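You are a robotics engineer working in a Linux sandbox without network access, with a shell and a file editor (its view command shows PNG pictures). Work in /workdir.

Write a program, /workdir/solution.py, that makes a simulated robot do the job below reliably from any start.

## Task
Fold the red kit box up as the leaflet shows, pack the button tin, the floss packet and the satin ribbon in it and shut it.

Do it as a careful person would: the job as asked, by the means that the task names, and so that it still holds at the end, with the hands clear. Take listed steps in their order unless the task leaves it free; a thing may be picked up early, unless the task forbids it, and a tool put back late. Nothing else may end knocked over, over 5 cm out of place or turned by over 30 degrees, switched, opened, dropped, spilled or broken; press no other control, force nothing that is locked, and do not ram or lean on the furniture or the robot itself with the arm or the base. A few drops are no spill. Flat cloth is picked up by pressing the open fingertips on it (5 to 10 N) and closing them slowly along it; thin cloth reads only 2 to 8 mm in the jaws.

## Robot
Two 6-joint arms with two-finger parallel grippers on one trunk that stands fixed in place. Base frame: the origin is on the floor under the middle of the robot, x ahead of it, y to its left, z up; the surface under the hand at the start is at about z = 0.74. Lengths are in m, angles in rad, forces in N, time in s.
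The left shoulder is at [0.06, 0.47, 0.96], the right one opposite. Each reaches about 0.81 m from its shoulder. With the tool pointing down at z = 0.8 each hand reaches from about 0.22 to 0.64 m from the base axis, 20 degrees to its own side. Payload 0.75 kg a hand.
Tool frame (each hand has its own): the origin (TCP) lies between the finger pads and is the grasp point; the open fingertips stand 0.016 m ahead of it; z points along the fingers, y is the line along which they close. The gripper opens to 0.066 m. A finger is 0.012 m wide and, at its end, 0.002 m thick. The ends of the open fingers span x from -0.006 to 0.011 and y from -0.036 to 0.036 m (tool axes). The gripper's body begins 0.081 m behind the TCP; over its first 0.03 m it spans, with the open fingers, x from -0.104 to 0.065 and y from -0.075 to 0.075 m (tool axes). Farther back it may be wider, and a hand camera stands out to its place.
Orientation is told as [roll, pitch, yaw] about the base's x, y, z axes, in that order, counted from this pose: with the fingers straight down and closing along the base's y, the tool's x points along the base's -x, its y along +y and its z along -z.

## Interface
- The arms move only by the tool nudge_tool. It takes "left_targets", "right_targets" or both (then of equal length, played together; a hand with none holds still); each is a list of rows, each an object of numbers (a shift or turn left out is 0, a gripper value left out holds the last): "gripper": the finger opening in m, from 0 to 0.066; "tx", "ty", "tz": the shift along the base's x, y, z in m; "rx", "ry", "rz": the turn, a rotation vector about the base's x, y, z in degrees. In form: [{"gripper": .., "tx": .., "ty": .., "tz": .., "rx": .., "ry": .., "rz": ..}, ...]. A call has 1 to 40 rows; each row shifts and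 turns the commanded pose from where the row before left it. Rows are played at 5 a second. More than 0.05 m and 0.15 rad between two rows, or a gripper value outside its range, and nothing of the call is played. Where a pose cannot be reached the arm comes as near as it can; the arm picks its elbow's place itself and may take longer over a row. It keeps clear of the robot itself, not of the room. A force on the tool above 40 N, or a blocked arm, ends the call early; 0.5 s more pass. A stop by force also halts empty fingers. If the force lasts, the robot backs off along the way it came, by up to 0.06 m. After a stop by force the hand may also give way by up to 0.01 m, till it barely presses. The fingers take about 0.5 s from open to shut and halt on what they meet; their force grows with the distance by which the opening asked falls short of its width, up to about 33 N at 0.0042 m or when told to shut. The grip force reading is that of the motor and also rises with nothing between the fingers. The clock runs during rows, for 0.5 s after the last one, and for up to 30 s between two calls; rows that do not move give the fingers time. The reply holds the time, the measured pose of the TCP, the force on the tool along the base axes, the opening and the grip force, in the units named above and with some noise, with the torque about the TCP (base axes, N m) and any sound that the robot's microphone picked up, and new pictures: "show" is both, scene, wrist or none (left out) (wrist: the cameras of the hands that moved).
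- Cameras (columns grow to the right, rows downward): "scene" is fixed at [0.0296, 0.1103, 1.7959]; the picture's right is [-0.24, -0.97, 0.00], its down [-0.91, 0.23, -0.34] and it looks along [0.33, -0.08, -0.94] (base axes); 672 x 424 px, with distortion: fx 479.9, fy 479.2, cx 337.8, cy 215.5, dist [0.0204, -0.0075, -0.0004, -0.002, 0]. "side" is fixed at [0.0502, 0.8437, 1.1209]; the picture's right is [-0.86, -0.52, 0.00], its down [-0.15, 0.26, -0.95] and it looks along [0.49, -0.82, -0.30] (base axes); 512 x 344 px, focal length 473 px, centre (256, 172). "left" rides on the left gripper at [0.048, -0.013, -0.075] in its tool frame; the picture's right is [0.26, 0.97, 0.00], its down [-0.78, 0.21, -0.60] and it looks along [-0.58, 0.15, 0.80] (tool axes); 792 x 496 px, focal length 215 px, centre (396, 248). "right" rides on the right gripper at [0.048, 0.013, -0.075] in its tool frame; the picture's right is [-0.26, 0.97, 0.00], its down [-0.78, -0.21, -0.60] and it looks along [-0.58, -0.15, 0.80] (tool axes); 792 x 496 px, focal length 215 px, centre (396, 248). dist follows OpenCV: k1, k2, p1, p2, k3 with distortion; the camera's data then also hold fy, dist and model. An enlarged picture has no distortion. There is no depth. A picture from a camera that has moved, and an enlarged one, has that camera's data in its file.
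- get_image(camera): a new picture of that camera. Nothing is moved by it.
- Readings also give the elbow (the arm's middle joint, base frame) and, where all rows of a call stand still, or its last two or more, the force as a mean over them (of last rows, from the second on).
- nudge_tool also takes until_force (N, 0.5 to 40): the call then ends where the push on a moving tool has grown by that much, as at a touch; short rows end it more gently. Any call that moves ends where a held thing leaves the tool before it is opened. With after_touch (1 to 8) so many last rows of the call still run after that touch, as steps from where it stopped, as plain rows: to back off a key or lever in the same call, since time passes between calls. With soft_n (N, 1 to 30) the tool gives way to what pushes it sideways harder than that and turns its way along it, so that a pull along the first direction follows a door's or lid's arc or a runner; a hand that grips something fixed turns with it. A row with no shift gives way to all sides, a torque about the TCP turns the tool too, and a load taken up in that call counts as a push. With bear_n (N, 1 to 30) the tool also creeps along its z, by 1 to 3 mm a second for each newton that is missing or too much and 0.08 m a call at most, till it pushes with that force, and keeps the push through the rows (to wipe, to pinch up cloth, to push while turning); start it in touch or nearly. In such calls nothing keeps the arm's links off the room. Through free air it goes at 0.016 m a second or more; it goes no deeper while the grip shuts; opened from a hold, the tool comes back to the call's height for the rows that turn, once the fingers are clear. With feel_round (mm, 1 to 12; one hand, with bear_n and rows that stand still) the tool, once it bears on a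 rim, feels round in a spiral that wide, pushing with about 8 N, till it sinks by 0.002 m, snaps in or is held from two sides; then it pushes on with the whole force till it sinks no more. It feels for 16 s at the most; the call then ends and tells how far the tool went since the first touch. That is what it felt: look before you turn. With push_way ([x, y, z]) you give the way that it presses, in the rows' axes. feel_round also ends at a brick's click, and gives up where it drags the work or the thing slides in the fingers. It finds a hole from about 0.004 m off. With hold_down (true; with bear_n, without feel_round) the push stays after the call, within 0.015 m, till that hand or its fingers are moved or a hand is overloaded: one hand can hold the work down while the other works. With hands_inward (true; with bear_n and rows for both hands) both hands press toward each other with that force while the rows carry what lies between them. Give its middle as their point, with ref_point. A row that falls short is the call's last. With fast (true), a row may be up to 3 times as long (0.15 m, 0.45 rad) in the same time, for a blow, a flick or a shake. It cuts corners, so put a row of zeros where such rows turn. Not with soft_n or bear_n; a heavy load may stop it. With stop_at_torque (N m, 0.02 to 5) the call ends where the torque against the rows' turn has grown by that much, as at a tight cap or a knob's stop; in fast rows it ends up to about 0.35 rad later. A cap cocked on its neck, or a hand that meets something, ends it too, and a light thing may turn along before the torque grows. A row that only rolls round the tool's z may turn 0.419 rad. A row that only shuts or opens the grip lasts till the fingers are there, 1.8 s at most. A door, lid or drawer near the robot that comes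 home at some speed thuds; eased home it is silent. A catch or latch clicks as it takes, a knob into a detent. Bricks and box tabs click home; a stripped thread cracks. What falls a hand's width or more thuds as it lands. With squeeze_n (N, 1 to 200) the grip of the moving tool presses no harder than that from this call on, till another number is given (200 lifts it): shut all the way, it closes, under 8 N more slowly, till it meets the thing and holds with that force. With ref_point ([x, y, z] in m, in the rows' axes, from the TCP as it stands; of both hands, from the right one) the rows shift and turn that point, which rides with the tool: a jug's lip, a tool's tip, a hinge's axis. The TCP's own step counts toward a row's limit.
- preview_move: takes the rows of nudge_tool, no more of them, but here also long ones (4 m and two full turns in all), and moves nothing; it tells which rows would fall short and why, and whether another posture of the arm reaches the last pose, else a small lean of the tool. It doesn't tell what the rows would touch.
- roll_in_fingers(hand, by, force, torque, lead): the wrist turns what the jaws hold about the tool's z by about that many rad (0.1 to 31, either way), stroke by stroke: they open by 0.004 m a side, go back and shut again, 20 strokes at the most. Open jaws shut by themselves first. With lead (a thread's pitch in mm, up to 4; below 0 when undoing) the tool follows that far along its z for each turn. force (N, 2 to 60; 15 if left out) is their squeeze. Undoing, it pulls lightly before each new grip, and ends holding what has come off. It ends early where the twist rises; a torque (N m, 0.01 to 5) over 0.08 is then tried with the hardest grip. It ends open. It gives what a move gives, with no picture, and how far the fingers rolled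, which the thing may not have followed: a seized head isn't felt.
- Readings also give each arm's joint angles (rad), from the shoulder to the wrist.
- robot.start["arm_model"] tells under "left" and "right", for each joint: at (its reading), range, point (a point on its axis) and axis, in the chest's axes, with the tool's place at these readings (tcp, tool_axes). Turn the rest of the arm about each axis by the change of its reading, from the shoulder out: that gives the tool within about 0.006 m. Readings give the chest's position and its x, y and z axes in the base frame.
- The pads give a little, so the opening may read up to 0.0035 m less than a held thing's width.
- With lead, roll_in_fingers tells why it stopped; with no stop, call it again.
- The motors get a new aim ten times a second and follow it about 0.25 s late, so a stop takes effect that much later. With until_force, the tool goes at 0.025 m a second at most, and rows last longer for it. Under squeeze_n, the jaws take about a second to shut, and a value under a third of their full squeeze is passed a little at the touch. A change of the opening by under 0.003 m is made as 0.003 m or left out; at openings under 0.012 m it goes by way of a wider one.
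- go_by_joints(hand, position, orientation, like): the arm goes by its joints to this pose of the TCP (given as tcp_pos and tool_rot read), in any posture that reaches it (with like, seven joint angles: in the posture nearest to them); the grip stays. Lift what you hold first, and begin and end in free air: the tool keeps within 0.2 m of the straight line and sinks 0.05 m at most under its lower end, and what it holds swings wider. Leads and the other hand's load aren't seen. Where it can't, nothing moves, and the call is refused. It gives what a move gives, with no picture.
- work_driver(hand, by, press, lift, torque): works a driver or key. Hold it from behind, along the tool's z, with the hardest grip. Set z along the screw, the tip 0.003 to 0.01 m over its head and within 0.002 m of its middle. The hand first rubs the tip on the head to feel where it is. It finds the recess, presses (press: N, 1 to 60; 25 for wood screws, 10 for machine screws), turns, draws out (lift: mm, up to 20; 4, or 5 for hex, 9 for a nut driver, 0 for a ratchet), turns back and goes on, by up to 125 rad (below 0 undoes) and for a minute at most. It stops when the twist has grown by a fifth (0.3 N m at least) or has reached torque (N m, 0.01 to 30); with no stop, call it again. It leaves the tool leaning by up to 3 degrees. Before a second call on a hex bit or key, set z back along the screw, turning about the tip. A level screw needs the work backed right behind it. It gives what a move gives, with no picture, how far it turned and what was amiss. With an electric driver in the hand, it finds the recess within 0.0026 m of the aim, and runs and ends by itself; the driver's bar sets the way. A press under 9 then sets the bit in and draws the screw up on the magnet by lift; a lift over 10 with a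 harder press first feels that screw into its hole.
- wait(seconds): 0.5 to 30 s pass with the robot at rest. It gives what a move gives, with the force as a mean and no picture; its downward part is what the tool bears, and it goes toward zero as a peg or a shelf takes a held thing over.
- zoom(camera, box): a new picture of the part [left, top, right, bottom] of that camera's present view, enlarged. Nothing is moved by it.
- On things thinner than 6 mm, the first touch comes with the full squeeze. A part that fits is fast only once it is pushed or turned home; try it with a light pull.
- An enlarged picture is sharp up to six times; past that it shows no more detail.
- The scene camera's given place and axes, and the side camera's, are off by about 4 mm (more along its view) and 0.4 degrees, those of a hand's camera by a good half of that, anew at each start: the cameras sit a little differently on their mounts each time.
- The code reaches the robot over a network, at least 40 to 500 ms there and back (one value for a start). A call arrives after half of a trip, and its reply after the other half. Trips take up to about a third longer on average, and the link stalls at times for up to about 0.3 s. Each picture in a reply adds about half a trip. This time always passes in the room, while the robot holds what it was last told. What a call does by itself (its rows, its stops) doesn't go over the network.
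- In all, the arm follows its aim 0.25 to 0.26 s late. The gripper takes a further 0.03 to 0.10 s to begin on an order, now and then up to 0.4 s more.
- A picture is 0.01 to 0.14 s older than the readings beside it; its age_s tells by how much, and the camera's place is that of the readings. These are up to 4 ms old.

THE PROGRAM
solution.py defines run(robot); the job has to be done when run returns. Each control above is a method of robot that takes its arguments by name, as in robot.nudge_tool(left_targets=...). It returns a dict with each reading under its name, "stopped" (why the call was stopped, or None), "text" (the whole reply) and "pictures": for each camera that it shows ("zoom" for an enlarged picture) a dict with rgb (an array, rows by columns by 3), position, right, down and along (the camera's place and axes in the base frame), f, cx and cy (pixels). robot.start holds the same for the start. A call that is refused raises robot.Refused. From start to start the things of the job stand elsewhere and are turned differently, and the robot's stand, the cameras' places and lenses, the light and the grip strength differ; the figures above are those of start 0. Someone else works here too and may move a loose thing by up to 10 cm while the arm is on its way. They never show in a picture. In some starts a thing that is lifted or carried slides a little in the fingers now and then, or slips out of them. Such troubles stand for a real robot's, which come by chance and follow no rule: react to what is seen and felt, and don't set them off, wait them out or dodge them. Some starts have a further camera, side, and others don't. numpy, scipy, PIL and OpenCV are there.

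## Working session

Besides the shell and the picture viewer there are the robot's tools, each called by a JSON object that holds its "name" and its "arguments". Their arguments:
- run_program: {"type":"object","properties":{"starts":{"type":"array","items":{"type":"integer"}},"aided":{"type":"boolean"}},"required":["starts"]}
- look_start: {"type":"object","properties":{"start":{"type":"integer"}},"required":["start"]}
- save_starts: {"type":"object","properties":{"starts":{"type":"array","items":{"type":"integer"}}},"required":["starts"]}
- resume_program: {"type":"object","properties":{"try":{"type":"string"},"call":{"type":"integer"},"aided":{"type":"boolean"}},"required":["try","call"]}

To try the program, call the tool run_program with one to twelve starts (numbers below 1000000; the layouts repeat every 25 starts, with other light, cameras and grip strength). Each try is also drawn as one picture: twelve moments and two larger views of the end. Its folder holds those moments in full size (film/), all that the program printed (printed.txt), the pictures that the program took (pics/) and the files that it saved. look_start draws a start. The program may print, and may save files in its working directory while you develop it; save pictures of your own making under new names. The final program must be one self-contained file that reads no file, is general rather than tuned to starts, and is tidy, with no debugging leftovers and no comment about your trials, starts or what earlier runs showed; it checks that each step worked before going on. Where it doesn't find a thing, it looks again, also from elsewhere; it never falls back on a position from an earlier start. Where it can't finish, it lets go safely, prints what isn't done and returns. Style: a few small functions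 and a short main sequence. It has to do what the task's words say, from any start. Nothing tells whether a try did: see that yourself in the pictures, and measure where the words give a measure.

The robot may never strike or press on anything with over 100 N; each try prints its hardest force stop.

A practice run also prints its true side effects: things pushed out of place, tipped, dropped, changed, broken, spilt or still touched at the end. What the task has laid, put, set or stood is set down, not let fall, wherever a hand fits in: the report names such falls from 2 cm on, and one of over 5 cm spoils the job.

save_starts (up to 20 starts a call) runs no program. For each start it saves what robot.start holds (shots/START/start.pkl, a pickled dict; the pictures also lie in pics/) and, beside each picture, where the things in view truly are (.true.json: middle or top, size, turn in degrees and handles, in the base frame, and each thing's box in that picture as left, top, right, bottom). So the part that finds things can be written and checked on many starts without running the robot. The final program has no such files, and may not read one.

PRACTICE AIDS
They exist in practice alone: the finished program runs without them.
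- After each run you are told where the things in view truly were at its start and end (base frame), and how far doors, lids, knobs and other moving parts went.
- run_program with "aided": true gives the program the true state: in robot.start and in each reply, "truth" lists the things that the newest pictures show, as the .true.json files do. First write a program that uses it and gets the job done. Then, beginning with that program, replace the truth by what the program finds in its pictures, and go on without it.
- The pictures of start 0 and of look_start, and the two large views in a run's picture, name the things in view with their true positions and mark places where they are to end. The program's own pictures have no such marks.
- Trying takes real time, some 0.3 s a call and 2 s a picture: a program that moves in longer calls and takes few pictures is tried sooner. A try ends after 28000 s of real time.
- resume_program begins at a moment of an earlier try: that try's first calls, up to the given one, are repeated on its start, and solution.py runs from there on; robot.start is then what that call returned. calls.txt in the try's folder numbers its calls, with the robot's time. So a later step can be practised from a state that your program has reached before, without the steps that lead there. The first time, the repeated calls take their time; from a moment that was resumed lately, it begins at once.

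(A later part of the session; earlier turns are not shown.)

```bash
cd /workdir; wc -l src/*.py; cat src/f_fold.py
```

```text
   69 src/a_geom.py
  205 src/b_arm.py
   97 src/c_box.py
  346 src/d_vision.py
  179 src/e_job.py
  467 src/f_fold.py
  229 src/g_pack.py
   86 src/h_shut.py
  100 src/y_main.py
 1778 total


# ----------------------------------------------------------------- folding

def slide(job, target):
    """Slide the box to a place, with a fingertip of each hand on it."""
    angles, plans = job.box.angles, {}
    on_front = 0 if angles["front"] > 20 else 40 if angles["near side"] > 20 else 105
    spots = np.array([[0, on_front, CARD / 2], [0, -200, CARD / 2]])
    tracks = np.stack([carry(blend(job.box.frame, target, share), spots * (1 + share / 100))
                       for share in np.linspace(0, 1, 6)], axis=1)
    seconds = norm(tracks[:, -1] - tracks[:, 0], axis=1).max() / 60
    for arm, track in sorted(zip((job.front, job.rear), tracks), key=lambda hand: -norm(hand[0].load)):
        way = unit(track[-1] - track[0])
        track = track + np.outer(np.linspace(0, 8, 6), way)
        for lean in (0.35, 0.6, 0.85):
            R = tool_axes(Z + lean * (arm.side * Y - 0.3 * X), X + arm.side * Y)
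            start, *poses = (pose(place - fingertip(R, SHUT, toward=[-Z]), R) for place in track)
            if arm.reaches(start, raised(start, 90), poses[-1], raised(poses[-1], 70)):
                break
        let_up(arm)
        job.fly(arm, raised(start, 15), SHUT)
        plans[arm] = (arm.move(start, seconds=0.4) + arm.bear(-8 * Z) + arm.bear(4 * way - 8 * Z)
                      + arm.move(*poses, speed=200, seconds=seconds))
    play(plans)
    play({arm: arm.bear(0 * Z) + arm.move(raised(arm.goal, 70), speed=100) for arm in plans})
    job.box.frame = target
    stand_by(job, job.rear, 360)
    survey(job, job.front, doubt=10)


def press(job, arm, spot, R, load):
    """Set the shut fingers on a spot of the box and keep pushing."""
    T = pose(carry(job.box.frame, spot) - fingertip(R, SHUT, toward=[-Z]), R)
    let_up(arm)
    job.fly(arm, raised(T, 15), SHUT)
    arm.send(arm.move(T) + arm.bear(load))


def hold(job, arm, y, brace=np.zeros(3), lean=28):
    """Hold the box down on the table, braced against a push."""
    end = end_of(job, arm)
    press(job, arm, (0, y, CARD / 2), job.box.axes((0, lean) * end[:2], Y * end), brace - 25 * Z)


def spread_for(name):
    """The opening that keeps the idle finger off the card, and the gripper off its neighbours."""
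    return OPEN if PANELS[name][1][0] else 40


def at_edge(job, name, along, R, radius, angle=0, above=0):
    """The pose with a fingertip on the level of a panel's outer face, at this distance from its crease."""
    flat = Box(job.box.frame)
    outward = flat.way(PANELS[name][1])
    spot = flat.folded({name: angle}).spot(name, along, radius, above - CARD / 2)
    return pose(spot - fingertip(R, spread_for(name), outward, [-Z, -outward]), R)


def lift_edge(job, arm, name, at, length, force):
    """Push a fingertip against a flat panel's edge and swing it up."""
    flat, out = Box(job.box.frame), PANELS[name][1]
    outward = flat.way(out)
    job.fly(arm, at(length + 22, above=12), spread_for(name))
    arm.send(arm.move(at(length + 6)) + arm.bear(-6 * (Z + outward)) + arm.move(at(length - 2), speed=15)
             + arm.bear(-6 * Z - (force + 2) * outward) + 2 * [STILL])
    arm.send(arm.bear(-force * outward) + 2 * [STILL])
    rows = []
    for angle in (2, 6, 12, 18, 24, 30, 36, 42):
        arm.load = -force * flat.folded({name: angle / 2}).way(out, name)
        rows += arm.step(arm.solve(at(length - 2, angle)))
    arm.send(rows + [STILL] + arm.bear(0 * Z) + arm.move(at(length + 10, 40), at(length + 22, 12)))
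    job.box.angles[name] = 15


def set_ajar(job, arm, name, along, length, R):
    """Lift a panel by its edge till a finger fits under it; try harder, and at a slant, where the finger slips."""
    slanted = turn(np.cross(Z, job.box.way(PANELS[name][1])), 12)[:3, :3] @ R
    for force, axes in [(10, R), (15, R), (15, slanted)] * 3:
        if job.box.slope(name) > 6:
            return
        at = partial(at_edge, job, name, along, axes)
        outside = at(length + 24)
        if axes is R or arm.reaches(outside, at(length - 4, 42), arm.above(outside, job.headroom(arm) + 45)):
            lift_edge(job, arm, name, at, length, force)
            look(job, arm, name)
    if job.box.slope(name) <= 6:
        raise Trouble(f"the {name} doesn't come up")


def touching(box, name, along, out, R, opening, finger=None, depth=0):
    """The pose in which a fingertip touches a panel's outer face."""
    tip = fingertip(R, opening, finger, [box.way(Z, name)], depth)
    return pose(box.spot(name, along, out, -CARD / 2) - tip, R)


def crease(job, arm, name, least, push):
    """Fold a panel over and hold it there, till it springs back to no less than `least` degrees."""
    top, extra, seconds = (least + 7) / 0.57, 0, 8
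    survey(job, arm, name)
    for attempt in range(5):
        if job.box.angles[name] >= least:
            return
        if attempt and job.box.angles[name] > 45:
            extra, seconds = min(9, extra + least + 4 - job.box.angles[name]), seconds + 5
        way_back = push(min(172, top + extra))
        job.robot.wait(seconds=seconds)
        arm.go(*way_back)
        job.box.angles[name] = least + 4
        survey(job, arm, name)
    raise Trouble(f"the {name} doesn't stay folded")


def fold_flap(job, arm, name, least, along, length, R):
    """Get a finger under a flap that lies on the table, and fold it over."""
    outward = job.box.way(PANELS[name][1])

    def at(angle, out=length - 10):
        return touching(job.box.folded({name: angle}), name, along, out, R, spread_for(name), outward)

    def push(top):
        set_ajar(job, arm, name, along, length, R)
        first = max(job.box.angles[name] - 30, 3)
        job.fly(arm, at(first, length + 12), spread_for(name))
        arm.go(*map(at, np.linspace(first, top, 16)))
        return map(at, np.linspace(top, least - 25, 10))

    crease(job, arm, name, least, push)


def fold_side(job, end):
    out = ENDS[end] * X
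    hold(job, job.rear, -38, job.box.way(5 * out))
    fold_flap(job, job.front, end + " side", 83, 12, 52, job.box.axes((12 * out[0], 22), Y))


def fold_front_ear(job, end):
    """Take an ear between the slightly open fingers and turn it in."""
    arm, name, sign = job.front, end + " front ear", ENDS[end]

    def at(box, opening):
        R = tool_axes(Z, -sign * box.way(Y, name))
        return touching(box, name, sign * 101, 46, R, opening, -box.way(Z, name))

    def sweep(start, stop):
        return [at(job.box.folded({name: a, end + " side": 88}), 8) for a in np.linspace(start, stop, 14)]

    def push(top):
        job.fly(arm, pose(job.box.way(-10 * Z, name)) @ at(job.box, 26), 26)
        rows = arm.move(*sweep(job.box.angles[name], top))
        arm.send([dict(rows[0], gripper=0.008), *rows[1:]])
        return sweep(top, 70)

    crease(job, arm, name, 70, push)


def fold_front_ears(job):
    hold(job, job.rear, -110)
    for end in ENDS:
        fold_front_ear(job, end)


def hold_front_down(job):
    hold(job, job.rear, 95, job.box.way(5 * Y), lean=33)
    job.box.angles["front"] = 0


def fold_front_wall(job):
    """Lift the wall's outer half, the inner wall, till a finger fits under it, and swing both up against the ears."""
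    arm, R = job.front, job.box.axes((0, 38), X)

    def at(front, inner, out):
        return touching(job.box.folded({"front": front, "inner": inner}), "inner", 20, out, R, SHUT)

    def push(top):
        if job.box.slope("inner") <= 6:
            hold_front_down(job)
            set_ajar(job, arm, "inner", 0, 50, job.box.axes((22, 17), X))
        hold(job, job.rear, -60, job.box.way(5 * Y))
        first, upright = max(job.box.angles["front"] - 30, 0), (86, 35, 35)
        job.fly(arm, at(first, 3, 62), SHUT)
        arm.go(*(at(*shape) for shape in np.linspace((first, 3, 42), upright, 16)))
        job.box.angles["inner"] = 25
        return (at(*shape) for shape in np.linspace(upright, (25, 15, 35), 8))

    crease(job, arm, "front", 36, push)


def fold_inner_wall(job):
    """Bend the inner wall over. The front wall is held down, or this would force it in between the sides."""
    arm, R = job.front, job.box.axes((0, 38), X)

    def at(angle, out=32):
        return touching(job.box.folded({"rim": 0, "inner": angle}), "inner", 20, out, R, SHUT)

    def push(top):
        set_ajar(job, arm, "inner", 0, 50, job.box.axes((22, 17), X))
        first = max(job.box.angles["inner"] - 30, 3)
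        job.fly(arm, at(first, 62), SHUT)
        arm.go(*map(at, np.linspace(first, min(top, 148), 16), np.linspace(42, 32, 16)))
        job.box.angles["rim"] = 45  # either of the rim's two creases may keep the bend
        return map(at, np.linspace(min(top, 148), 50, 10))

    hold_front_down(job)
    crease(job, arm, "inner", 72, push)


def on_front_wall(box, angle, out=42, along=0):
    return touching(box.folded({"front": angle}), "front", along, out, box.axes((0, 35), X), OPEN, box.way(Y))


def raise_front_wall(job, angle):
    first = np.clip(job.box.angles["front"] - 30, 3, 18)
    job.fly(job.front, on_front_wall(job.box, first, 80), OPEN)
    job.front.go(*(on_front_wall(job.box, a) for a in np.linspace(first, angle, 12)))


def stand_front_wall(job):
    def push(top):
        set_ajar(job, job.front, "front", 0, 58, job.box.axes((0, 15), X))
        raise_front_wall(job, 86)
        return (on_front_wall(job.box, a) for a in np.linspace(86, 25, 8))

    hold(job, job.rear, -60, job.box.way(5 * Y))
    crease(job, job.front, "front", 36, push)


def stand_side(job, end):
    """Push a side upright, so that its ear is low enough for the inner wall to pass over it."""
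    name, R = end + " side", job.box.axes((0, 20), Y)
    outside, inside = (touching(job.box.folded({name: a}), name, 10, 42, R, OPEN, job.box.way(PANELS[name][1]))
                       for a in (62, 97))
    job.fly(job.front, outside, OPEN)
    job.front.send(job.front.move(inside) + 2 * [STILL] + job.front.move(outside))


def spanning(box, one, other):
    """Pose and opening that put the two fingertips on two spots."""
    R = tool_axes(Z - unit(other - one)[2] * unit(other - one), box.way(X))
    return pose((one + other) / 2 - fingertip(R, SHUT), R), min(OPEN, norm(other - one))


def follow(arm, stations, **options):
    """Go through poses and openings, one in each row."""
    rows = arm.move(stations[0][0], speed=100)
    rows = [dict(row, gripper=stations[0][1] / 1000) for row in rows]
    for T, opening in stations:
        rows += [dict(row, gripper=opening / 1000) for row in arm.step(arm.solve(T))]
    arm.send(rows, **options)


def straddling(box, roll):
    """One fingertip on the upright front wall and the other on the inner wall."""
    box = box.folded({"front": 85, "inner": roll, "rim": max(0, roll - 125)})
    inner = box.spot("inner", 45, np.interp(roll, (110, 150), (42, 35)), -CARD / 2)
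    return spanning(box, inner, box.spot("front", 45, min(42, inner[2] - TABLE), -CARD / 2))


def on_hem(box, y, lean):
    R = box.axes((0, lean), X)
    return pose(carry(box.frame, (45, y, 13)) - fingertip(R, SHUT), R)


@contextmanager
def despite_slip(holder):
    """The card may spring off a fingertip as it snaps in. That halts both arms, so hold the box down again."""
    load = holder.load
    with suppress(Slip):
        yield
    for attempt in range(5):
        if not holder.load.any():
            with suppress(Slip):
                holder.send(holder.bear(load))


def roll_over(job):
    """Roll the inner wall over the ears. False if an ear props it."""
    arm = job.front
    raise_front_wall(job, 80)
    arm.go(on_front_wall(job.box, 85, along=45))
    stations = [straddling(job.box, a) for a in np.linspace(min(job.box.angles["inner"] - 12, 76), 172, 24)]
    while stations:
        with despite_slip(job.rear):
            follow(arm, stations, squeeze_n=15)
        del stations[:2 + np.argmin([norm(carry(T - arm.goal, -50 * Z)) for T, _ in stations])]
    return carry(arm.tool, 16 * Z)[2] < TABLE + 47


def pinch_hem(job):
    """Pinch the inner wall against the front wall, low down and with a rocking move. False if it jams or escapes."""
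    arm = job.front
    start, rocked, end = (on_hem(job.box, *place) for place in ((75, -4), (79, 12), (82, 0)))
    for attempt in range(4):
        with despite_slip(job.rear):
            arm.send([{"gripper": 0.024}] + arm.move(start), squeeze_n=200)
            arm.send([{"gripper": 0.0}] + 2 * [STILL] + arm.move(rocked, seconds=1) + arm.move(end, seconds=1))
            if arm.opening < 10:
                return arm.opening > 2
    return False


def seat_tabs(job):
    """Press on the rim with the other hand, and ease the pinch so that the tabs drop into their slots."""
    pincher, arm, R = job.front, job.rear, job.box.axes((-26, -4), Y)
    T = pose(carry(job.box.frame, (-55, 82, 56)) - fingertip(R, SHUT, toward=[-Z]), R)
    over, aside = T @ pose(-20 * Z), pose(job.box.way((0, -220, 30))) @ T
    let_up(arm)
    arm.go(pose(job.box.way((0, -60, 50))) @ arm.goal, speed=100)
    job.fly(arm, aside)
    arm.send(arm.move(over, speed=100) + arm.move(T))
    for force in (30, 18, 32):
        arm.send(arm.bear(-force * Z))
        pincher.grip(12)
        pincher.grip(SHUT)
    pincher.grip(30)
    arm.send(arm.bear(0 * Z) + arm.move(over) + arm.move(aside, speed=100))


def front_stands(job):
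    """An unlocked front wall springs back."""
    locked = {end + part: 90 for end in ENDS for part in (" side", " front ear")}
    locked.update(front=90, rim=90, inner=180)
    job.box.angles.update(locked)
    survey(job, job.front, "front")
    stands = job.box.angles["front"] > 78
    job.box.angles.update(locked if stands else dict(front=50, rim=45, inner=90))
    return stands


def lock_front_wall(job):
    """Roll the front wall over the ears and lock its two tabs, which click, in the base."""
    for attempt in range(5):
        hold(job, job.rear, -60, job.box.way(5 * Y))
        for end in ENDS:
            stand_side(job, end)
        pinched = roll_over(job) and pinch_hem(job)
        if pinched:
            seat_tabs(job)
        job.front.grip(OPEN)
        if (sum(arm.clicks for arm in job.arms) >= 2 or pinched and attempt >= 2) and front_stands(job):
            return
        survey(job, job.front, "front", "inner")
    raise Trouble("the front wall doesn't lock")


def hold_by_rim(job):
    press(job, job.front, (0, 81, 53), job.box.axes((0, 30), Y), -12 * Z)


def fold_back_ear(job, end):
    """Sweep an ear round with one finger. It has to stay in past the back wall's crease, or it blocks that wall."""
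    arm, name, R = job.rear, end + " back ear", job.box.axes((0, -8), -Y)

    def at(angle):
        return touching(job.box.folded({name: angle}), name, ENDS[end] * 111, 42, R, OPEN,
                        job.box.way(-ENDS[end] * X), depth=18)

    def push(top):
        first = job.box.angles[name] - 20 if job.box.angles[name] > 40 else min(job.box.angles[name], 0) - 16
        job.fly(arm, at(first), OPEN)
        arm.go(*map(at, np.linspace(first, top, 20)))
        return map(at, np.linspace(top, 70, 10))

    hold_by_rim(job)
    crease(job, arm, name, 88, push)


def on_flap(box, back, slope):
    """The pose that grips the lid's flap, which rises at this slope."""
    box = box.folded({"back": back, "lid": 0, "flap": slope - back})
    R = tool_axes(box.way(-Y, "flap"), box.way(X))
    return pose(box.spot("flap", 0, 22) - fingertip(R, SHUT), R)


def swing_lid(job, start, stop):
    """Swing the lid by its flap, pulled taut so that only the back wall's crease gives."""
    arm, rows = job.rear, []
    for back, slope in np.linspace(start, stop, 2 + int(abs(np.subtract(stop, start)).max() / 3.5)):
        arm.load = job.box.folded({"back": back}).way(-4 * Y, "back")
        rows += arm.step(arm.solve(on_flap(job.box, back, slope)))
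    arm.send(rows)
    job.box.angles.update(back=stop[0], flap=stop[1] - stop[0])


def leave_flap(arm):
    arm.send(arm.bear(0 * Z))
    arm.grip(36)
    arm.go(arm.goal @ pose(-60 * Z))


def hold_lid_down(job, x, y, brace):
    press(job, job.front, (x, y, CARD / 2), job.box.axes((0, 28), Y), job.box.way(brace) - 25 * Z)
    job.box.angles["back"] = 0


def fold_back_wall(job):
    """Lift the flap's edge to get hold of it, swing the back wall upright, and lay the lid down for its own folds."""
    arm, flat, upright = job.rear, (0, 48), (92, 76)
    hold_lid_down(job, 0, -160, -5 * Y)
    survey(job, arm, "flap")
    set_ajar(job, arm, "flap", 0, 44.8, job.box.axes((16, -5), X))
    job.fly(arm, pose(job.box.way(-28 * Y)) @ on_flap(job.box, *flat), 40)
    arm.go(on_flap(job.box, *flat))
    arm.grip(SHUT, 15)
    hold(job, job.front, 15, lean=20)
    swing_lid(job, flat, upright)
    look(job, arm, "back", doubt=1)
    reached = job.box.angles["back"]
    swing_lid(job, upright, flat)
    job.robot.wait(seconds=5)
    leave_flap(arm)
    survey(job, arm, "flap")
    if reached < 75:
        raise Trouble("the back wall doesn't come up")


def fold_wing(job, end):
    out = ENDS[end] * X
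    hold_lid_down(job, -35 * out[0], -195, 5 * out)
    fold_flap(job, job.rear, end + " wing", 86, -255, 44.7, job.box.axes((12 * out[0], -18 - 6 * out[0]), -Y))


def fold_lid_flap(job):
    hold_lid_down(job, 0, -160, -5 * Y)
    fold_flap(job, job.rear, "flap", 58, 0, 44.8, job.box.axes((16, -5), X))


def lift_lid(job):
    """Swing the lid far enough up that it stays ajar, and bend the flap in again on the way down."""
    start, end = ((back, back + job.box.angles["flap"]) for back in (job.box.angles["back"], 24))
    top, bent = (82, 102), (24, 126)
    job.fly(job.rear, on_flap(job.box, *start), 40)
    job.rear.grip(SHUT, 15)
    for swing in (start, top), (top, bent):
        swing_lid(job, *swing)
        job.robot.wait(seconds=3)
    swing_lid(job, bent, end)
    leave_flap(job.rear)


def under_lid(box, back):
    """The pose in which the shut fingers bear the lid from behind."""
    lean, out = np.interp(back, (13, 26), (56, 78)), np.interp(back, (20, 40, 90), (154, 130, 50))
    return touching(box.folded({"back": back, "lid": 0}), "lid", 0, out, box.axes((0, -lean), X), SHUT, depth=8)


def raise_back_wall(job):
    arm, first = job.rear, np.clip(0.72 * job.box.angles["back"], 12, 24)
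    job.fly(arm, pose(job.box.way(-35 * Y)) @ under_lid(job.box, first), SHUT)
    arm.go(*(under_lid(job.box, a) for a in np.linspace(first, 90, 20)))


def stand_lid(job):
    """Lift the lid till a finger fits under it, and then push it upright again."""
    hold(job, job.front, 15, lean=20)
    for attempt in range(5):
        survey(job, job.rear, "back")
        if job.box.angles["back"] > 27:
            return let_up(job.front)
        if job.box.angles["back"] < 15:
            lift_lid(job)
            continue
        raise_back_wall(job)
        job.robot.wait(seconds=8)
        job.rear.go(*(under_lid(job.box, a) for a in np.linspace(90, 22, 16)))
        job.rear.go(pose(job.box.way(-50 * Y)) @ job.rear.goal)
        job.box.angles["back"] = 34
    raise Trouble("the lid doesn't stay up")
```

View /workdir/runs/092_start207/film.png

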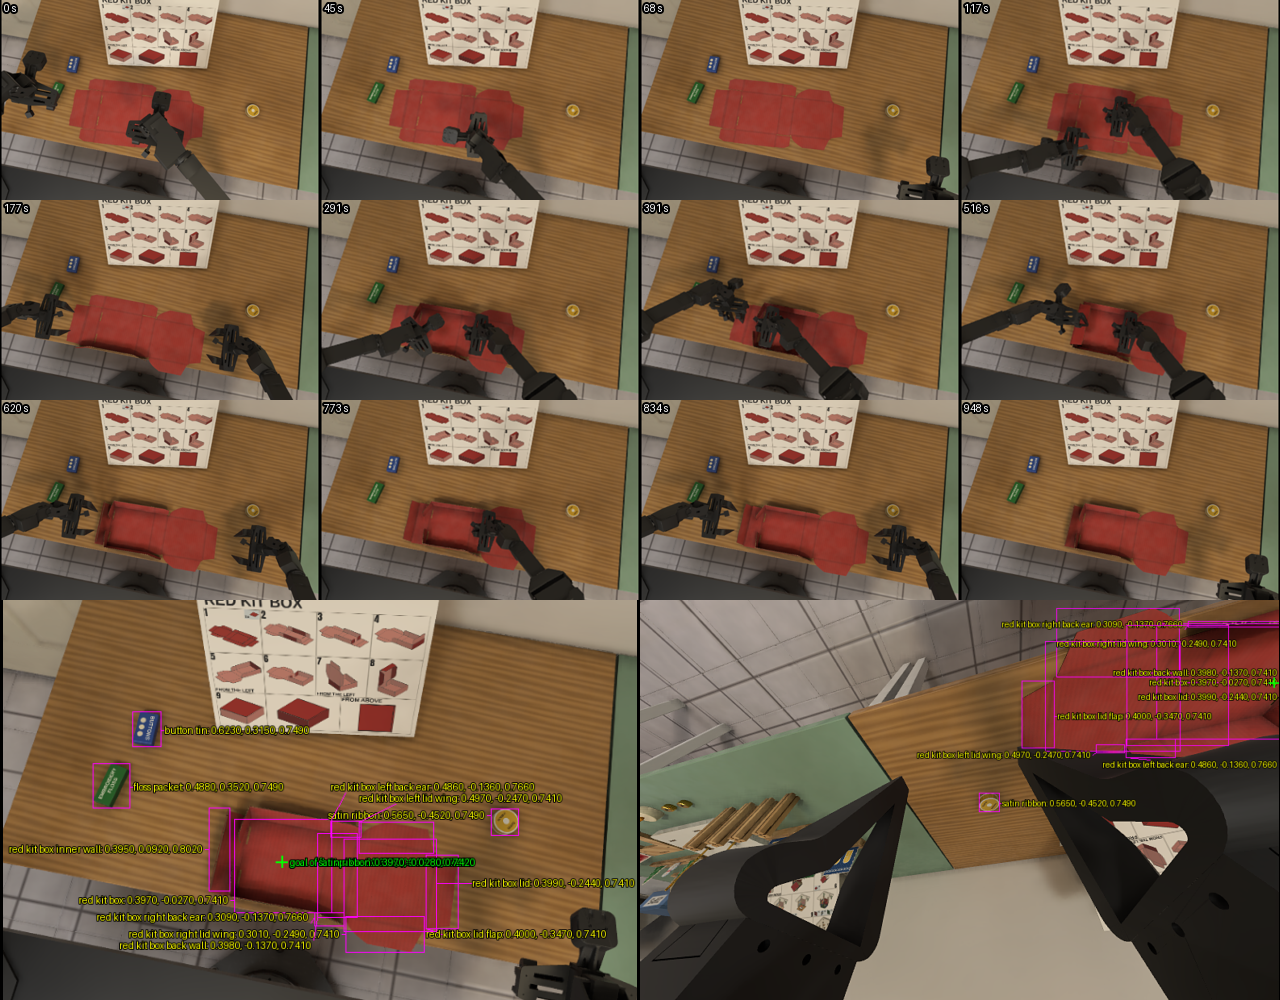

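```bash
cd /workdir; cat src/b_arm.py src/c_box.py src/e_job.py src/y_main.py
```

```text
# -------------------------------------------------------------------- arms

UPPER_ARM, ELBOW_BEND, FOREARM, HAND = np.hypot(300, 60), np.arctan2(60, 300), 300.0, 200.0
JOINT_LOW = np.array([-3.0, -1.7, 0.3, -2.8, 0.25, -2.95])
JOINT_HIGH = np.array([3.0, 1.19, 3.0, 2.8, 2.1, 2.95])
JOINT_LAG = np.array([6, 11, 7.5, 3, 2.5, 5]) * 1e-3
JOINT_DROOP = np.array([0, 21, 0, 0, 0, 0]) * 1e-3
JOINT_STIFFNESS = np.array([85, 240, 240, 60, 125, 40]) * 1e3
OPEN, SHUT = 66.0, 0.0
ROW_TIME, STILL = 0.2, {"tx": 0.0}


def about_y(a):
    return np.array([[np.cos(a), 0, np.sin(a)], [0, 1, 0], [-np.sin(a), 0, np.cos(a)]])


def about_z(a):
    return np.array([[np.cos(a), -np.sin(a), 0], [np.sin(a), np.cos(a), 0], [0, 0, 1]])


def tool_axes(back, bulge):
    """Tool axes with the wrist toward `back` and the gripper's bulky side toward `bulge`."""
    z = -unit(back)
    y = unit(np.cross(bulge, z))
    return np.array([np.cross(y, z), y, z]).T


def fingertip(R, opening, finger=None, toward=(), depth=0):
    """Offset from the TCP to the fingertips' middle, or to the tip of the finger on the side `finger`.

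    For each direction in `toward`, it is moved out to the surface of the fingers' last `depth` mm.
    """
    sides = (1, -1) if finger is None else (np.sign(R[:, 1] @ finger),)
    corners = np.array([R @ [x, side * (opening / 2 + y), 16 - d] for d in (0, depth) for side in sides
                        for x in (-3.5 - 0.4 * d, 7.5 + 0.25 * d) for y in (-0.35 + 0.1 * d, 1.15 + 0.45 * d)])
    middle = corners[:len(corners) // 2].mean(axis=0)
    return middle + sum((way * max((corners - middle) @ way) for way in toward), np.zeros(3))


class Arm:
    """One arm: its kinematics, its calibration and the moves that it makes."""

    def __init__(self, robot, name):
        self.robot, self.name = robot, name
        self.side = 1 if name == "left" else -1
        self.shoulder = np.array([60.0, 470.0 * self.side, 960.0])
        self.zero, self.mount = np.zeros(6), np.eye(4)
        self.other, self.taken_at, self.clicks = None, None, 0
        self.start_from(robot.start)

    def start_from(self, reply):
        """Plan on from the readings of an arm at rest, which hangs a little below its command."""
        self.take_readings(reply)
        self.planned, self.drag, self.load = self.joints, np.sign(JOINT_DROOP), np.zeros(3)
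        self.aim = self.forward(self.joints - JOINT_DROOP)
        self.sent = self.planned, self.aim, self.drag, self.load

    def take_readings(self, reply):
        a, s = reply[self.name + "_joint angles"], self.side
        self.joints = np.array([-s * a[0], a[1], a[3], -s * a[4], a[5], -s * a[6]])
        self.opening = 1000 * reply[self.name + "_gripper_width"]

    def forward(self, q):
        forearm = about_z(q[0]) @ about_y(q[1] + q[2])
        R = forearm @ about_z(q[3]) @ about_y(q[4]) @ about_z(q[5])
        elbow = self.shoulder + about_z(q[0]) @ about_y(q[1] + ELBOW_BEND)[:, 2] * UPPER_ARM
        return pose(elbow + forearm[:, 2] * FOREARM + R[:, 2] * HAND, R)

    def inverse(self, T):
        """The joint readings that put the tool at T, or None if it is out of reach."""
        w = T[:3, 3] - T[:3, 2] * HAND - self.shoulder
        d = norm(w)
        if not 100 < d < UPPER_ARM + FOREARM:
            return None
        lift = np.arccos((UPPER_ARM ** 2 + d ** 2 - FOREARM ** 2) / (2 * UPPER_ARM * d))
        elbow = np.arccos((UPPER_ARM ** 2 + FOREARM ** 2 - d ** 2) / (2 * UPPER_ARM * FOREARM))
        q = [np.arctan2(w[1], w[0]), np.arccos(w[2] / d) - lift - ELBOW_BEND, np.pi - elbow + ELBOW_BEND]
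        M = (about_z(q[0]) @ about_y(q[1] + q[2])).T @ T[:3, :3]
        q += [np.arctan2(M[1, 2], M[0, 2]), np.arccos(np.clip(M[2, 2], -1, 1)), np.arctan2(M[2, 1], -M[2, 0])]
        q = np.array(q) - self.zero
        return q if np.all((JOINT_LOW < q) & (q < JOINT_HIGH)) else None

    def reaches(self, *poses):
        return all(self.inverse(T) is not None for T in poses)

    def solve(self, T):
        q = self.inverse(T)
        if q is None:
            raise Trouble(f"the {self.name} hand can't reach {T[:3, 3].round()}")
        return q

    @property
    def goal(self):
        return self.forward(self.planned + self.zero)

    @property
    def tool(self):
        return self.forward(self.joints + self.zero)

    def command(self, q):
        """The joint command that, with sag, friction and the load, brings the joints to q."""
        T = self.forward(q)
        out = T[:2, 2] @ [np.cos(q[0]), np.sin(q[0])]
        upper, fore = np.sin(q[1] + ELBOW_BEND), np.sin(q[1] + q[2])
        sag = [0, 5.2 * upper + 24.5 * fore + 6.1 * out, 2.9 * fore + 1.3 * out, 0, 4.8 * out, 0]
        levers = np.array([carry(self.forward(q + dq) - T, 16 * Z) for dq in 1e-4 * np.eye(6)]) / 1e-4
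        return q - 1e-3 * np.array(sag) + JOINT_LAG * self.drag + levers @ self.load / JOINT_STIFFNESS

    def line(self, start, *poses):
        """Joint path along straight lines from `start` through the poses."""
        return [self.solve(T) for A, B in zip((start, *poses), poses) for T in way_between(A, B)]

    def toward(self, T):
        """Joint path along as much of the straight line to T as is in reach."""
        return [self.planned, *map(self.solve, filter(self.reaches, way_between(self.goal, T)))]

    def rows(self, path, speeds, seconds=0.0):
        """Rows that follow a joint path with a gentle start and end."""
        path = np.array([self.planned, *path])
        tools = [self.forward(q) for q in path]
        shift = norm(np.diff([T[:3, 3] for T in tools], axis=0), axis=1) / speeds
        swing = np.array([norm(rotation_between(A, B)) for A, B in zip(tools, tools[1:])]) / 30
        spin = abs(np.diff(path, axis=0)).max(axis=1) / 0.7
        clock = np.r_[0, np.cumsum(np.max([shift, swing, spin], axis=0) + 1e-9)]
        count = int(np.ceil(max(clock[-1], seconds) / ROW_TIME)) + 2
        k = np.arange(count)
        pace = np.cumsum(np.minimum(1, np.minimum((k + 1) / 2, (count - k) / 4)))
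        times = pace / pace[-1] * clock[-1]
        return sum((self.step(np.array([np.interp(t, clock, joint) for joint in path.T])) for t in times), [])

    def step(self, q):
        """The rows that aim the joints at q."""
        self.drag = np.clip(self.drag + (q - self.planned) / 0.005, -1, 1)
        T = self.forward(self.command(q))
        step = np.r_[(T[:3, 3] - self.aim[:3, 3]) / 1000, rotation_between(self.aim, T)]
        parts = 1 + int(max(norm(step[:3]) / 0.049, norm(step[3:]) / 8.5))
        self.planned, self.aim = q, T
        return [dict(zip(("tx", "ty", "tz", "rx", "ry", "rz"), (step / parts).tolist()))] * parts

    def bear(self, load):
        """The rows that make the fingertips push with this force from now on."""
        rows = []
        for self.load in np.linspace(self.load, load, 4)[1:]:
            rows += self.step(self.planned)
        return rows

    def move(self, *poses, speed=50, seconds=0.0):
        """The rows for straight lines through the poses."""
        return self.rows(self.line(self.goal, *poses), speed, seconds)

    def send(self, rows, **options):
        play({self: rows}, **options)

    def go(self, *poses, speed=50):
        self.send(self.move(*poses, speed=speed))

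    def above(self, T, height):
        """T raised to a height over the table, and drawn toward the shoulder if the reach asks for it."""
        rise, home = max(0, TABLE + height - T[2, 3]), unit((self.shoulder - T[:3, 3]) * [1, 1, 0])
        options = [pose(rise * (Z + share * home)) @ T for share in (0, 0.15, 0.3, 0.6, 1)]
        return next(filter(self.reaches, options), options[0])

    def fly(self, T, opening=None, height=90):
        """Up, over through free air, and down to T."""
        above = self.above(T, height)
        up = self.toward(self.above(self.goal, height))
        over = list(np.linspace(up[-1], self.solve(above), 30)[1:])
        down = self.line(above, T)
        rows = self.rows(up + over + down, np.repeat([120, 200, 120], [len(up), len(over), len(down)]))
        if opening is not None:
            clear = min(len(rows) - 1, 2 + len(up) // 4)
            rows[clear] = dict(rows[clear], gripper=opening / 1000)
        self.send(rows)
        self.take_up_slack(0.3)

    def forget_unsent(self):
        """Go back to the last command that the robot got, after a move couldn't be planned to its end."""
        self.planned, self.aim, self.drag, self.load = self.sent

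    def take_up_slack(self, share):
        """In free air: put this share of the joints' error down to a drift of the command."""
        self.aim = self.forward(self.command(self.planned) + share * (self.joints - self.planned))

    def grip(self, opening, squeeze=200):
        """Set the fingers, and return the opening that they came to."""
        self.send([{"gripper": opening / 1000}, STILL], squeeze_n=squeeze)
        return self.opening


def play(plans, **options):
    """Play each arm's rows, all at the same time. A stop halts both arms, also the one that had no rows."""
    count, first = max(map(len, plans.values())), next(iter(plans))
    for k in range(0, count, 40):
        targets = {arm.name + "_targets": (rows + [STILL] * count)[k:min(count, k + 40)] for arm, rows in plans.items()}
        reply = first.robot.nudge_tool(**targets, **options)
        first.clicks += str(reply.get("heard")).count("click")
        stop = reply["stopped"] or next((text for key, text in reply.items() if "out of reach" in key), None)
        if stop:
            for arm in (first, first.other) if reply["stopped"] else plans:
                arm.start_from(reply)
            raise Slip(stop) if "left the tool" in stop else Trouble(stop)
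        for arm in plans:
            arm.take_readings(reply)
            arm.sent = arm.planned, arm.aim, arm.drag, arm.load

# ----------------------------------------------------------------- the box
# Box axes: x toward the far side, y toward the front wall, z up, origin in the
# middle of the base. With the lid on the left, that frame is a mirror image.

CARD = 1.6
ENDS = {"far": 1, "near": -1}


def mirrored(outline):
    return [(-x, y) for x, y in reversed(outline)]


def both_halves(outline):
    return outline + mirrored(outline)


def box_panels():
    """name: (parent, direction away from the crease, place of the crease, flat outline)"""
    panels = {
        "base": (None, Y, 0, both_halves([(81, -84.6), (81, 84.6)])),
        "front": ("base", Y, 84.6, both_halves([(81.7, 84.6), (81.7, 136.6)])),
        "rim": ("front", Y, 136.6, both_halves([(78.5, 136.6), (78.5, 141.5)])),
        "inner": ("rim", Y, 141.5, both_halves([(78.5, 141.5), (75.4, 191.5), (62.4, 191.5),
                                                (59.8, 193.6), (29, 193.6), (26.5, 191.5)])),
        "back": ("base", -Y, 84.6, both_halves([(80.8, -136.4), (80.8, -84.6)])),
        "lid": ("back", -Y, 136.4, both_halves([(77.6, -298.5), (77.6, -136.4)])),
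        "flap": ("lid", -Y, 298.5, both_halves([(61.3, -343.3), (73.5, -298.5)])),
    }
    side = [(81, -82.2), (133, -82.2), (133, 82.2), (81, 82.2)]
    front_ear = [(131.3, 82.2), (131.3, 122.5), (121, 141.8), (83.4, 141.8), (83.4, 82.2)]
    back_ear = [(83.5, -82.2), (83.5, -138.9), (121.4, -138.9), (131.3, -119.5), (131.3, -82.2)]
    wing = [(77.6, -294.3), (122.3, -276.3), (122.3, -190.7), (113.3, -173.2), (104, -158.9),
            (95, -149.2), (85.5, -143), (77.6, -141.5)]
    for end, out, shape in (("far", X, list), ("near", -X, mirrored)):
        panels[end + " side"] = ("base", out, 81, shape(side))
        panels[end + " front ear"] = (end + " side", Y, 82.2, shape(front_ear))
        panels[end + " back ear"] = (end + " side", -Y, 82.2, shape(back_ear))
        panels[end + " wing"] = ("lid", out, 77.6, shape(wing))
    return panels


PANELS = box_panels()
SLOT = [(26.3, 78), (26.3, 82), (63.3, 82), (63.3, 78)]
SLOTS = [SLOT, mirrored(SLOT)]


class Box:
    """Where the box lies, and how far each crease is folded; the inner wall's angle includes the rim's."""

    def __init__(self, frame, angles=None):
        self.frame = frame
        self.angles = dict(angles or dict.fromkeys(PANELS, 0.0))

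    @property
    def yaw(self):
        return np.degrees(np.arctan2(self.frame[1, 0], self.frame[0, 0]))

    def folded(self, angles):
        return Box(self.frame, {**self.angles, **angles})

    def panel(self, name):
        """The transform from the flat blank to where this panel is now."""
        parent, out, crease, _ = PANELS[name]
        if parent is None:
            return self.frame
        angle = self.angles[name] - (self.angles["rim"] if name == "inner" else 0)
        return self.panel(parent) @ turn(np.cross(out, Z), angle, out * crease)

    def spot(self, name, along, out, above=0.0):
        """A place on a panel: along its crease, out from it, and above its inner face's plane."""
        _, direction, crease, _ = PANELS[name]
        sideways = abs(np.cross(direction, Z))
        return carry(self.panel(name), sideways * along + direction * (crease + out) + Z * above)

    def way(self, direction, name="base"):
        return self.panel(name)[:3, :3] @ direction

    def slope(self, name):
        """How steeply a panel rises from its crease."""
        return np.degrees(np.arcsin(self.way(PANELS[name][1], name)[2]))

    @property
    def top(self):
        """The height of the highest corner over the table."""
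        return max(carry(self.panel(name), np.pad(panel[3], ((0, 0), (0, 1))))[:, 2].max()
                   for name, panel in PANELS.items()) - TABLE

    def axes(self, lean, bulge):
        """Tool axes with the wrist leaning by so many degrees toward the box's x and y."""
        return tool_axes(self.way([*np.tan(np.radians(lean)), 1]), self.way(bulge))


def lying_at(x, y, yaw, hand_side):
    """Frame of a box whose front wall faces the left (+1) or the right (-1) arm."""
    return pose((x, y, TABLE + CARD / 2), about_z(np.radians(yaw)) @ np.diag([1, hand_side, 1]))



# ------------------------------------------------- looking and calibrating

class Job:
    """The robot's two arms and what is known of the box and the items."""

    def __init__(self, robot):
        self.robot = robot
        self.arms = left, right = [Arm(robot, "left"), Arm(robot, "right")]
        left.other, right.other = right, left
        self.box, self.items, self.obstacles = None, {}, None
        self.calibrated, self.scene_error = False, np.eye(4)

    @property
    def side(self):
        """+1 if the box's front wall faces the left arm, -1 if it faces the right one."""
        return round(np.linalg.det(self.box.frame))

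    @property
    def front(self):
        return self.arms[self.side < 0]

    @property
    def rear(self):
        return self.arms[self.side > 0]

    def headroom(self, arm):
        """The height of all that stands up from the box in this hand's way; the lid is in the rear hand's alone."""
        return np.clip(self.box.top, 30, 110 if arm is self.front else 250)

    def fly(self, arm, T, opening=None):
        arm.fly(T, opening, self.headroom(arm) + 45)

    def picture(self, camera):
        return View(self.robot.get_image(camera=camera)["pictures"][camera])

    def scene(self):
        view = self.picture("scene")
        view.camera = inv(self.scene_error) @ view.camera
        return view

    def view(self, arm):
        view = self.picture(arm.name)
        view.camera = true_camera(arm, arm.joints, view.camera, arm.zero, arm.mount)
        return view


def true_camera(arm, joints, told, zero, mount):
    return arm.forward(joints + zero) @ mount @ inv(arm.forward(joints)) @ told


def let_up(arm):
    if arm.load.any():
        arm.send(arm.bear(0 * Z) + arm.rows(arm.toward(raised(arm.goal, 20)), 50))


def park(arm):
    let_up(arm)
    arm.fly(pose((270, 470 * arm.side, TABLE + 240), tool_axes(Z - 0.2 * X, X)), OPEN, height=220)


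def search(job, what, find):
    """Look for something with the scene camera, and then with each hand from several lookouts."""
    for arm in job.arms:
        park(arm)
    found = find(job.scene())
    for arm in job.arms:
        for y, facing in [(400, 1), (200, 1), (340, -1), (450, -1)]:
            if found is None:
                behind = facing * arm.side * Y
                arm.fly(pose((440, y * arm.side, TABLE + 230), tool_axes(Z + 0.5 * behind, behind)), height=230)
                found = find(job.view(arm))
                park(arm)
    if found is None:
        raise Trouble(f"can't find {what}")
    return found


def adjust(job, shots):
    """Find the joints' zeros, the cameras' mounts and the blank's place that explain all shots."""
    box, arm_sigma = job.box, [0.01, 0.006, 0.006, 0.035, 0.035, 0.035, 2.5, 2.5, 2.5, 0.3, 0.3, 0.3]
    sigma, play_in_joints = np.r_[arm_sigma, arm_sigma, 30, 30, 5], np.diag(np.repeat([0.3, 0.1], 3) ** 2)

    def misfit(x):
        errors = []
        for arm, joints, told, from_box, covariance in shots:
            own = x[:12] if arm.side > 0 else x[12:24]
            held = true_camera(arm, joints, told, own[:6], twist(own[6:])) @ PIVOT
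            error = inv(shifted(box, x[24:]).frame @ from_box @ PIVOT) @ held
            errors += [*inv(np.linalg.cholesky(covariance + play_in_joints))
                       @ np.r_[error[:3, 3], rotation_between(pose(), error)]]
        return np.r_[errors, x / sigma]

    fit = least_squares(misfit, 0 * sigma, x_scale=sigma)
    for arm, own in zip(job.arms, fit.x[:24].reshape(2, 12)):
        arm.zero, arm.mount = own[:6], twist(own[6:])
    job.box = shifted(box, fit.x[24:])
    return abs(fit.fun[:-len(sigma)]).max()


def shoot_blank(job, arm):
    """See the flat blank from several sides; yields the readings with the camera's pose as the blank shows it."""
    flip, middle = np.array([1, arm.side, 1]), job.box.spot("back", 0, 0)[1] * Y
    for place, back, bulge in [((410, 150), (-0.2, 0.1, 1), X), ((400, 80), (-0.45, 0.3, 1), -Y),
                               ((400, 140), (0.2, -0.1, 1), -X - Y), ((420, 110), (-0.3, -0.25, 1), X - Y),
                               ((420, 70), (0.1, 0.5, 1), X + Y)]:
        poses = [pose((*place, TABLE + 120) * flip + share * middle, tool_axes(back * flip, bulge * flip))
                 for share in (0.8, 0.6, 0.4, 0.2, 0)]
        arm.fly(next(filter(arm.reaches, poses), poses[-1]), OPEN)
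        view = job.picture(arm.name)
        told = view.camera
        view.camera = true_camera(arm, arm.joints, told, arm.zero, arm.mount)
        covariance = fit_camera(view, job.box)
        if agreement(view, job.box) > 0.7:
            yield arm, arm.joints, told, inv(job.box.frame) @ view.camera, covariance
    park(arm)


def agreeing_shots(job, arm, earlier):
    """One hand's shots of the blank, without those that don't fit in with the rest."""
    shots = ()
    for shot in shoot_blank(job, arm):
        shots += (shot,)
        adjust(job, earlier + shots)
    while len(shots) >= 3:
        if adjust(job, earlier + shots) < 4:
            return shots
        shots = min(combinations(shots, len(shots) - 1), key=lambda fewer: adjust(job, earlier + fewer))
    raise Trouble("the views of the blank don't agree")


def calibrate(job):
    """Find the blank, and learn from it where the hands and the cameras truly are."""
    for arm in job.arms:
        arm.zero, arm.mount = np.zeros(6), np.eye(4)
    blanks = [Box(lying_at(430, 0, 0, side)) for side in (1, -1)]
    job.box = search(job, "the blank", lambda view: find_box(view, blanks))
    shots = ()
    for arm in job.arms:
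        shots += agreeing_shots(job, arm, shots)
    job.scene_error = refine(job.scene(), job.box, 10, ()).frame @ inv(job.box.frame)
    job.obstacles = far_obstacles(job.scene())
    job.calibrated = True


def look(job, arm, *creases, doubt=3):
    """Measure the box's place and these creases with a hand's camera."""
    view = job.view(arm)

    def merit(box):
        possible = all(box.angles[name] > crease_range(name)[0] - 6 for name in creases)
        surprise = sum(abs(box.angles[name] - job.box.angles[name]) for name in creases)
        return likeness(view, box) - 0.3 * surprise + 200 * possible

    box = max((refine(view, shape, doubt, creases) for shape in scan(view, job.box, creases)), key=merit)
    if agreement(view, box) < 0.4:
        raise Trouble("the box isn't where it should be")
    job.box = box


def end_of(job, arm):
    """Mirrors box coordinates so that y points to this arm's end of the box."""
    return np.array([1, 1 if arm is job.front else -1, 1])


def stand_by(job, arm, out):
    """Hold a hand over its end of the box, or as near there as it reaches, with its camera on the box."""
    end, height = end_of(job, arm), max(110, job.headroom(arm) + 50)
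    poses = [pose(carry(job.box.frame, (x, out, height) * end), job.box.axes((-5, lean) * end[:2], Y * end))
             for x, lean in product((0, 40, -40, 80, -80, -120), (28, 16, 40))]
    let_up(arm)
    job.fly(arm, next(filter(arm.reaches, poses), poses[0]), OPEN)


def survey(job, arm, *creases, doubt=3):
    on_lid = any("lid" == PANELS[name][0] or name == "back" for name in creases)
    stand_by(job, arm, 360 if on_lid and arm is job.rear else 170)
    look(job, arm, *creases, doubt=doubt)


# ----------------------------------------------------------- the whole job

# Each step, with the place of the base (x, and y toward the front wall) at which the hands can do it.
STEPS = [
    ("find the blank", None, calibrate),
    ("fold the near side", (447, 0), partial(fold_side, end="near")),
    ("fold the far side", (375, 62), partial(fold_side, end="far")),
    ("turn the front ears in", (375, 62), fold_front_ears),
    ("fold the front wall", (391, -25), fold_front_wall),
    ("fold the inner wall", (391, -25), fold_inner_wall),
    ("stand the front wall up", (391, -25), stand_front_wall),
    ("lock the front wall", (391, -25), lock_front_wall),
    ("turn the far back ear in", (391, -25), partial(fold_back_ear, end="far")),
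    ("turn the near back ear in", (420, 0), partial(fold_back_ear, end="near")),
    ("fold the back wall", (385, 85), fold_back_wall),
    ("fold the far wing", (390, 130), partial(fold_wing, end="far")),
    ("fold the near wing", (430, 170), partial(fold_wing, end="near")),
    ("fold the lid's flap", (430, 170), fold_lid_flap),
    ("stand the lid up", (392, 0), stand_lid),
    *(("pack the " + name, None, partial(pack, name=name)) for name in ITEMS),
    ("shut the box", None, shut),
]


def bring(job, place, tolerance):
    """See to it that the items are out of the way and the box lies at this place."""
    target, ends = lying_at(place[0], place[1] * job.side, 0, job.side), [(0, 80, 0), (0, -220, 0)]
    for attempt in range(4):
        clear_table(job)
        if norm(carry(target, ends) - carry(job.box.frame, ends), axis=1).max() < tolerance:
            return
        slide(job, target)
        tolerance = 14
    raise Trouble("the box doesn't slide")


def let_go(job):
    """Put back what a hand carries, and take both hands away."""
    for arm in job.arms:
        arm.forget_unsent()
    for arm in sorted(job.arms, key=lambda arm: norm(arm.load)):
        if arm.taken_at is not None and arm.opening > 20:
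            job.fly(arm, arm.taken_at)
            release(arm)
        arm.taken_at = None
        let_up(arm)
        arm.grip(min(OPEN, arm.opening + 12))
        arm.send(arm.rows(arm.toward(arm.goal @ pose(-25 * Z)), 50))
        park(arm)
        arm.take_up_slack(1)


def find_again(job):
    lids = [(34, 0), (84, 57), (90, 90)] if job.box.angles["back"] > 10 else [(0, 0)]
    shapes = [job.box.folded({"back": back, "lid": lid}) for back, lid in lids]
    job.box = search(job, "the box", lambda view: find_box(view, shapes))


def start_afresh(job):
    """Let go and see where the box lies. While the front wall hangs loose, only the flat lid can tell."""
    let_go(job)
    if job.calibrated and 6 < job.box.angles["inner"] < 170:
        find_again(job)
        survey(job, job.rear, "flap", doubt=12)
        survey(job, job.front, "front", "inner")
    elif job.calibrated:
        try:
            survey(job, job.front, doubt=8)
        except Trouble:
            find_again(job)
            survey(job, job.front, doubt=12)


def persist(job, place, step):
    """Do a step; where it goes wrong, let go, look afresh and try again. False if it never works."""
    for attempt in range(5):
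        try:
            if attempt:
                start_afresh(job)
            if place:
                bring(job, place, tolerance=14 if attempt < 2 else 4)
            step(job)
            return True
        except (Trouble, job.robot.Refused) as trouble:
            print("Trouble:", trouble)
    return False


def run(robot):
    job = Job(robot)
    for number, (_, place, step) in enumerate(STEPS):
        if not persist(job, place, step):
            print("Not done:", ", ".join(title for title, _, _ in STEPS[number:]))
            break
    else:
        print("The box is folded, packed and shut.")
    with suppress(Trouble, robot.Refused):
        let_go(job)
```

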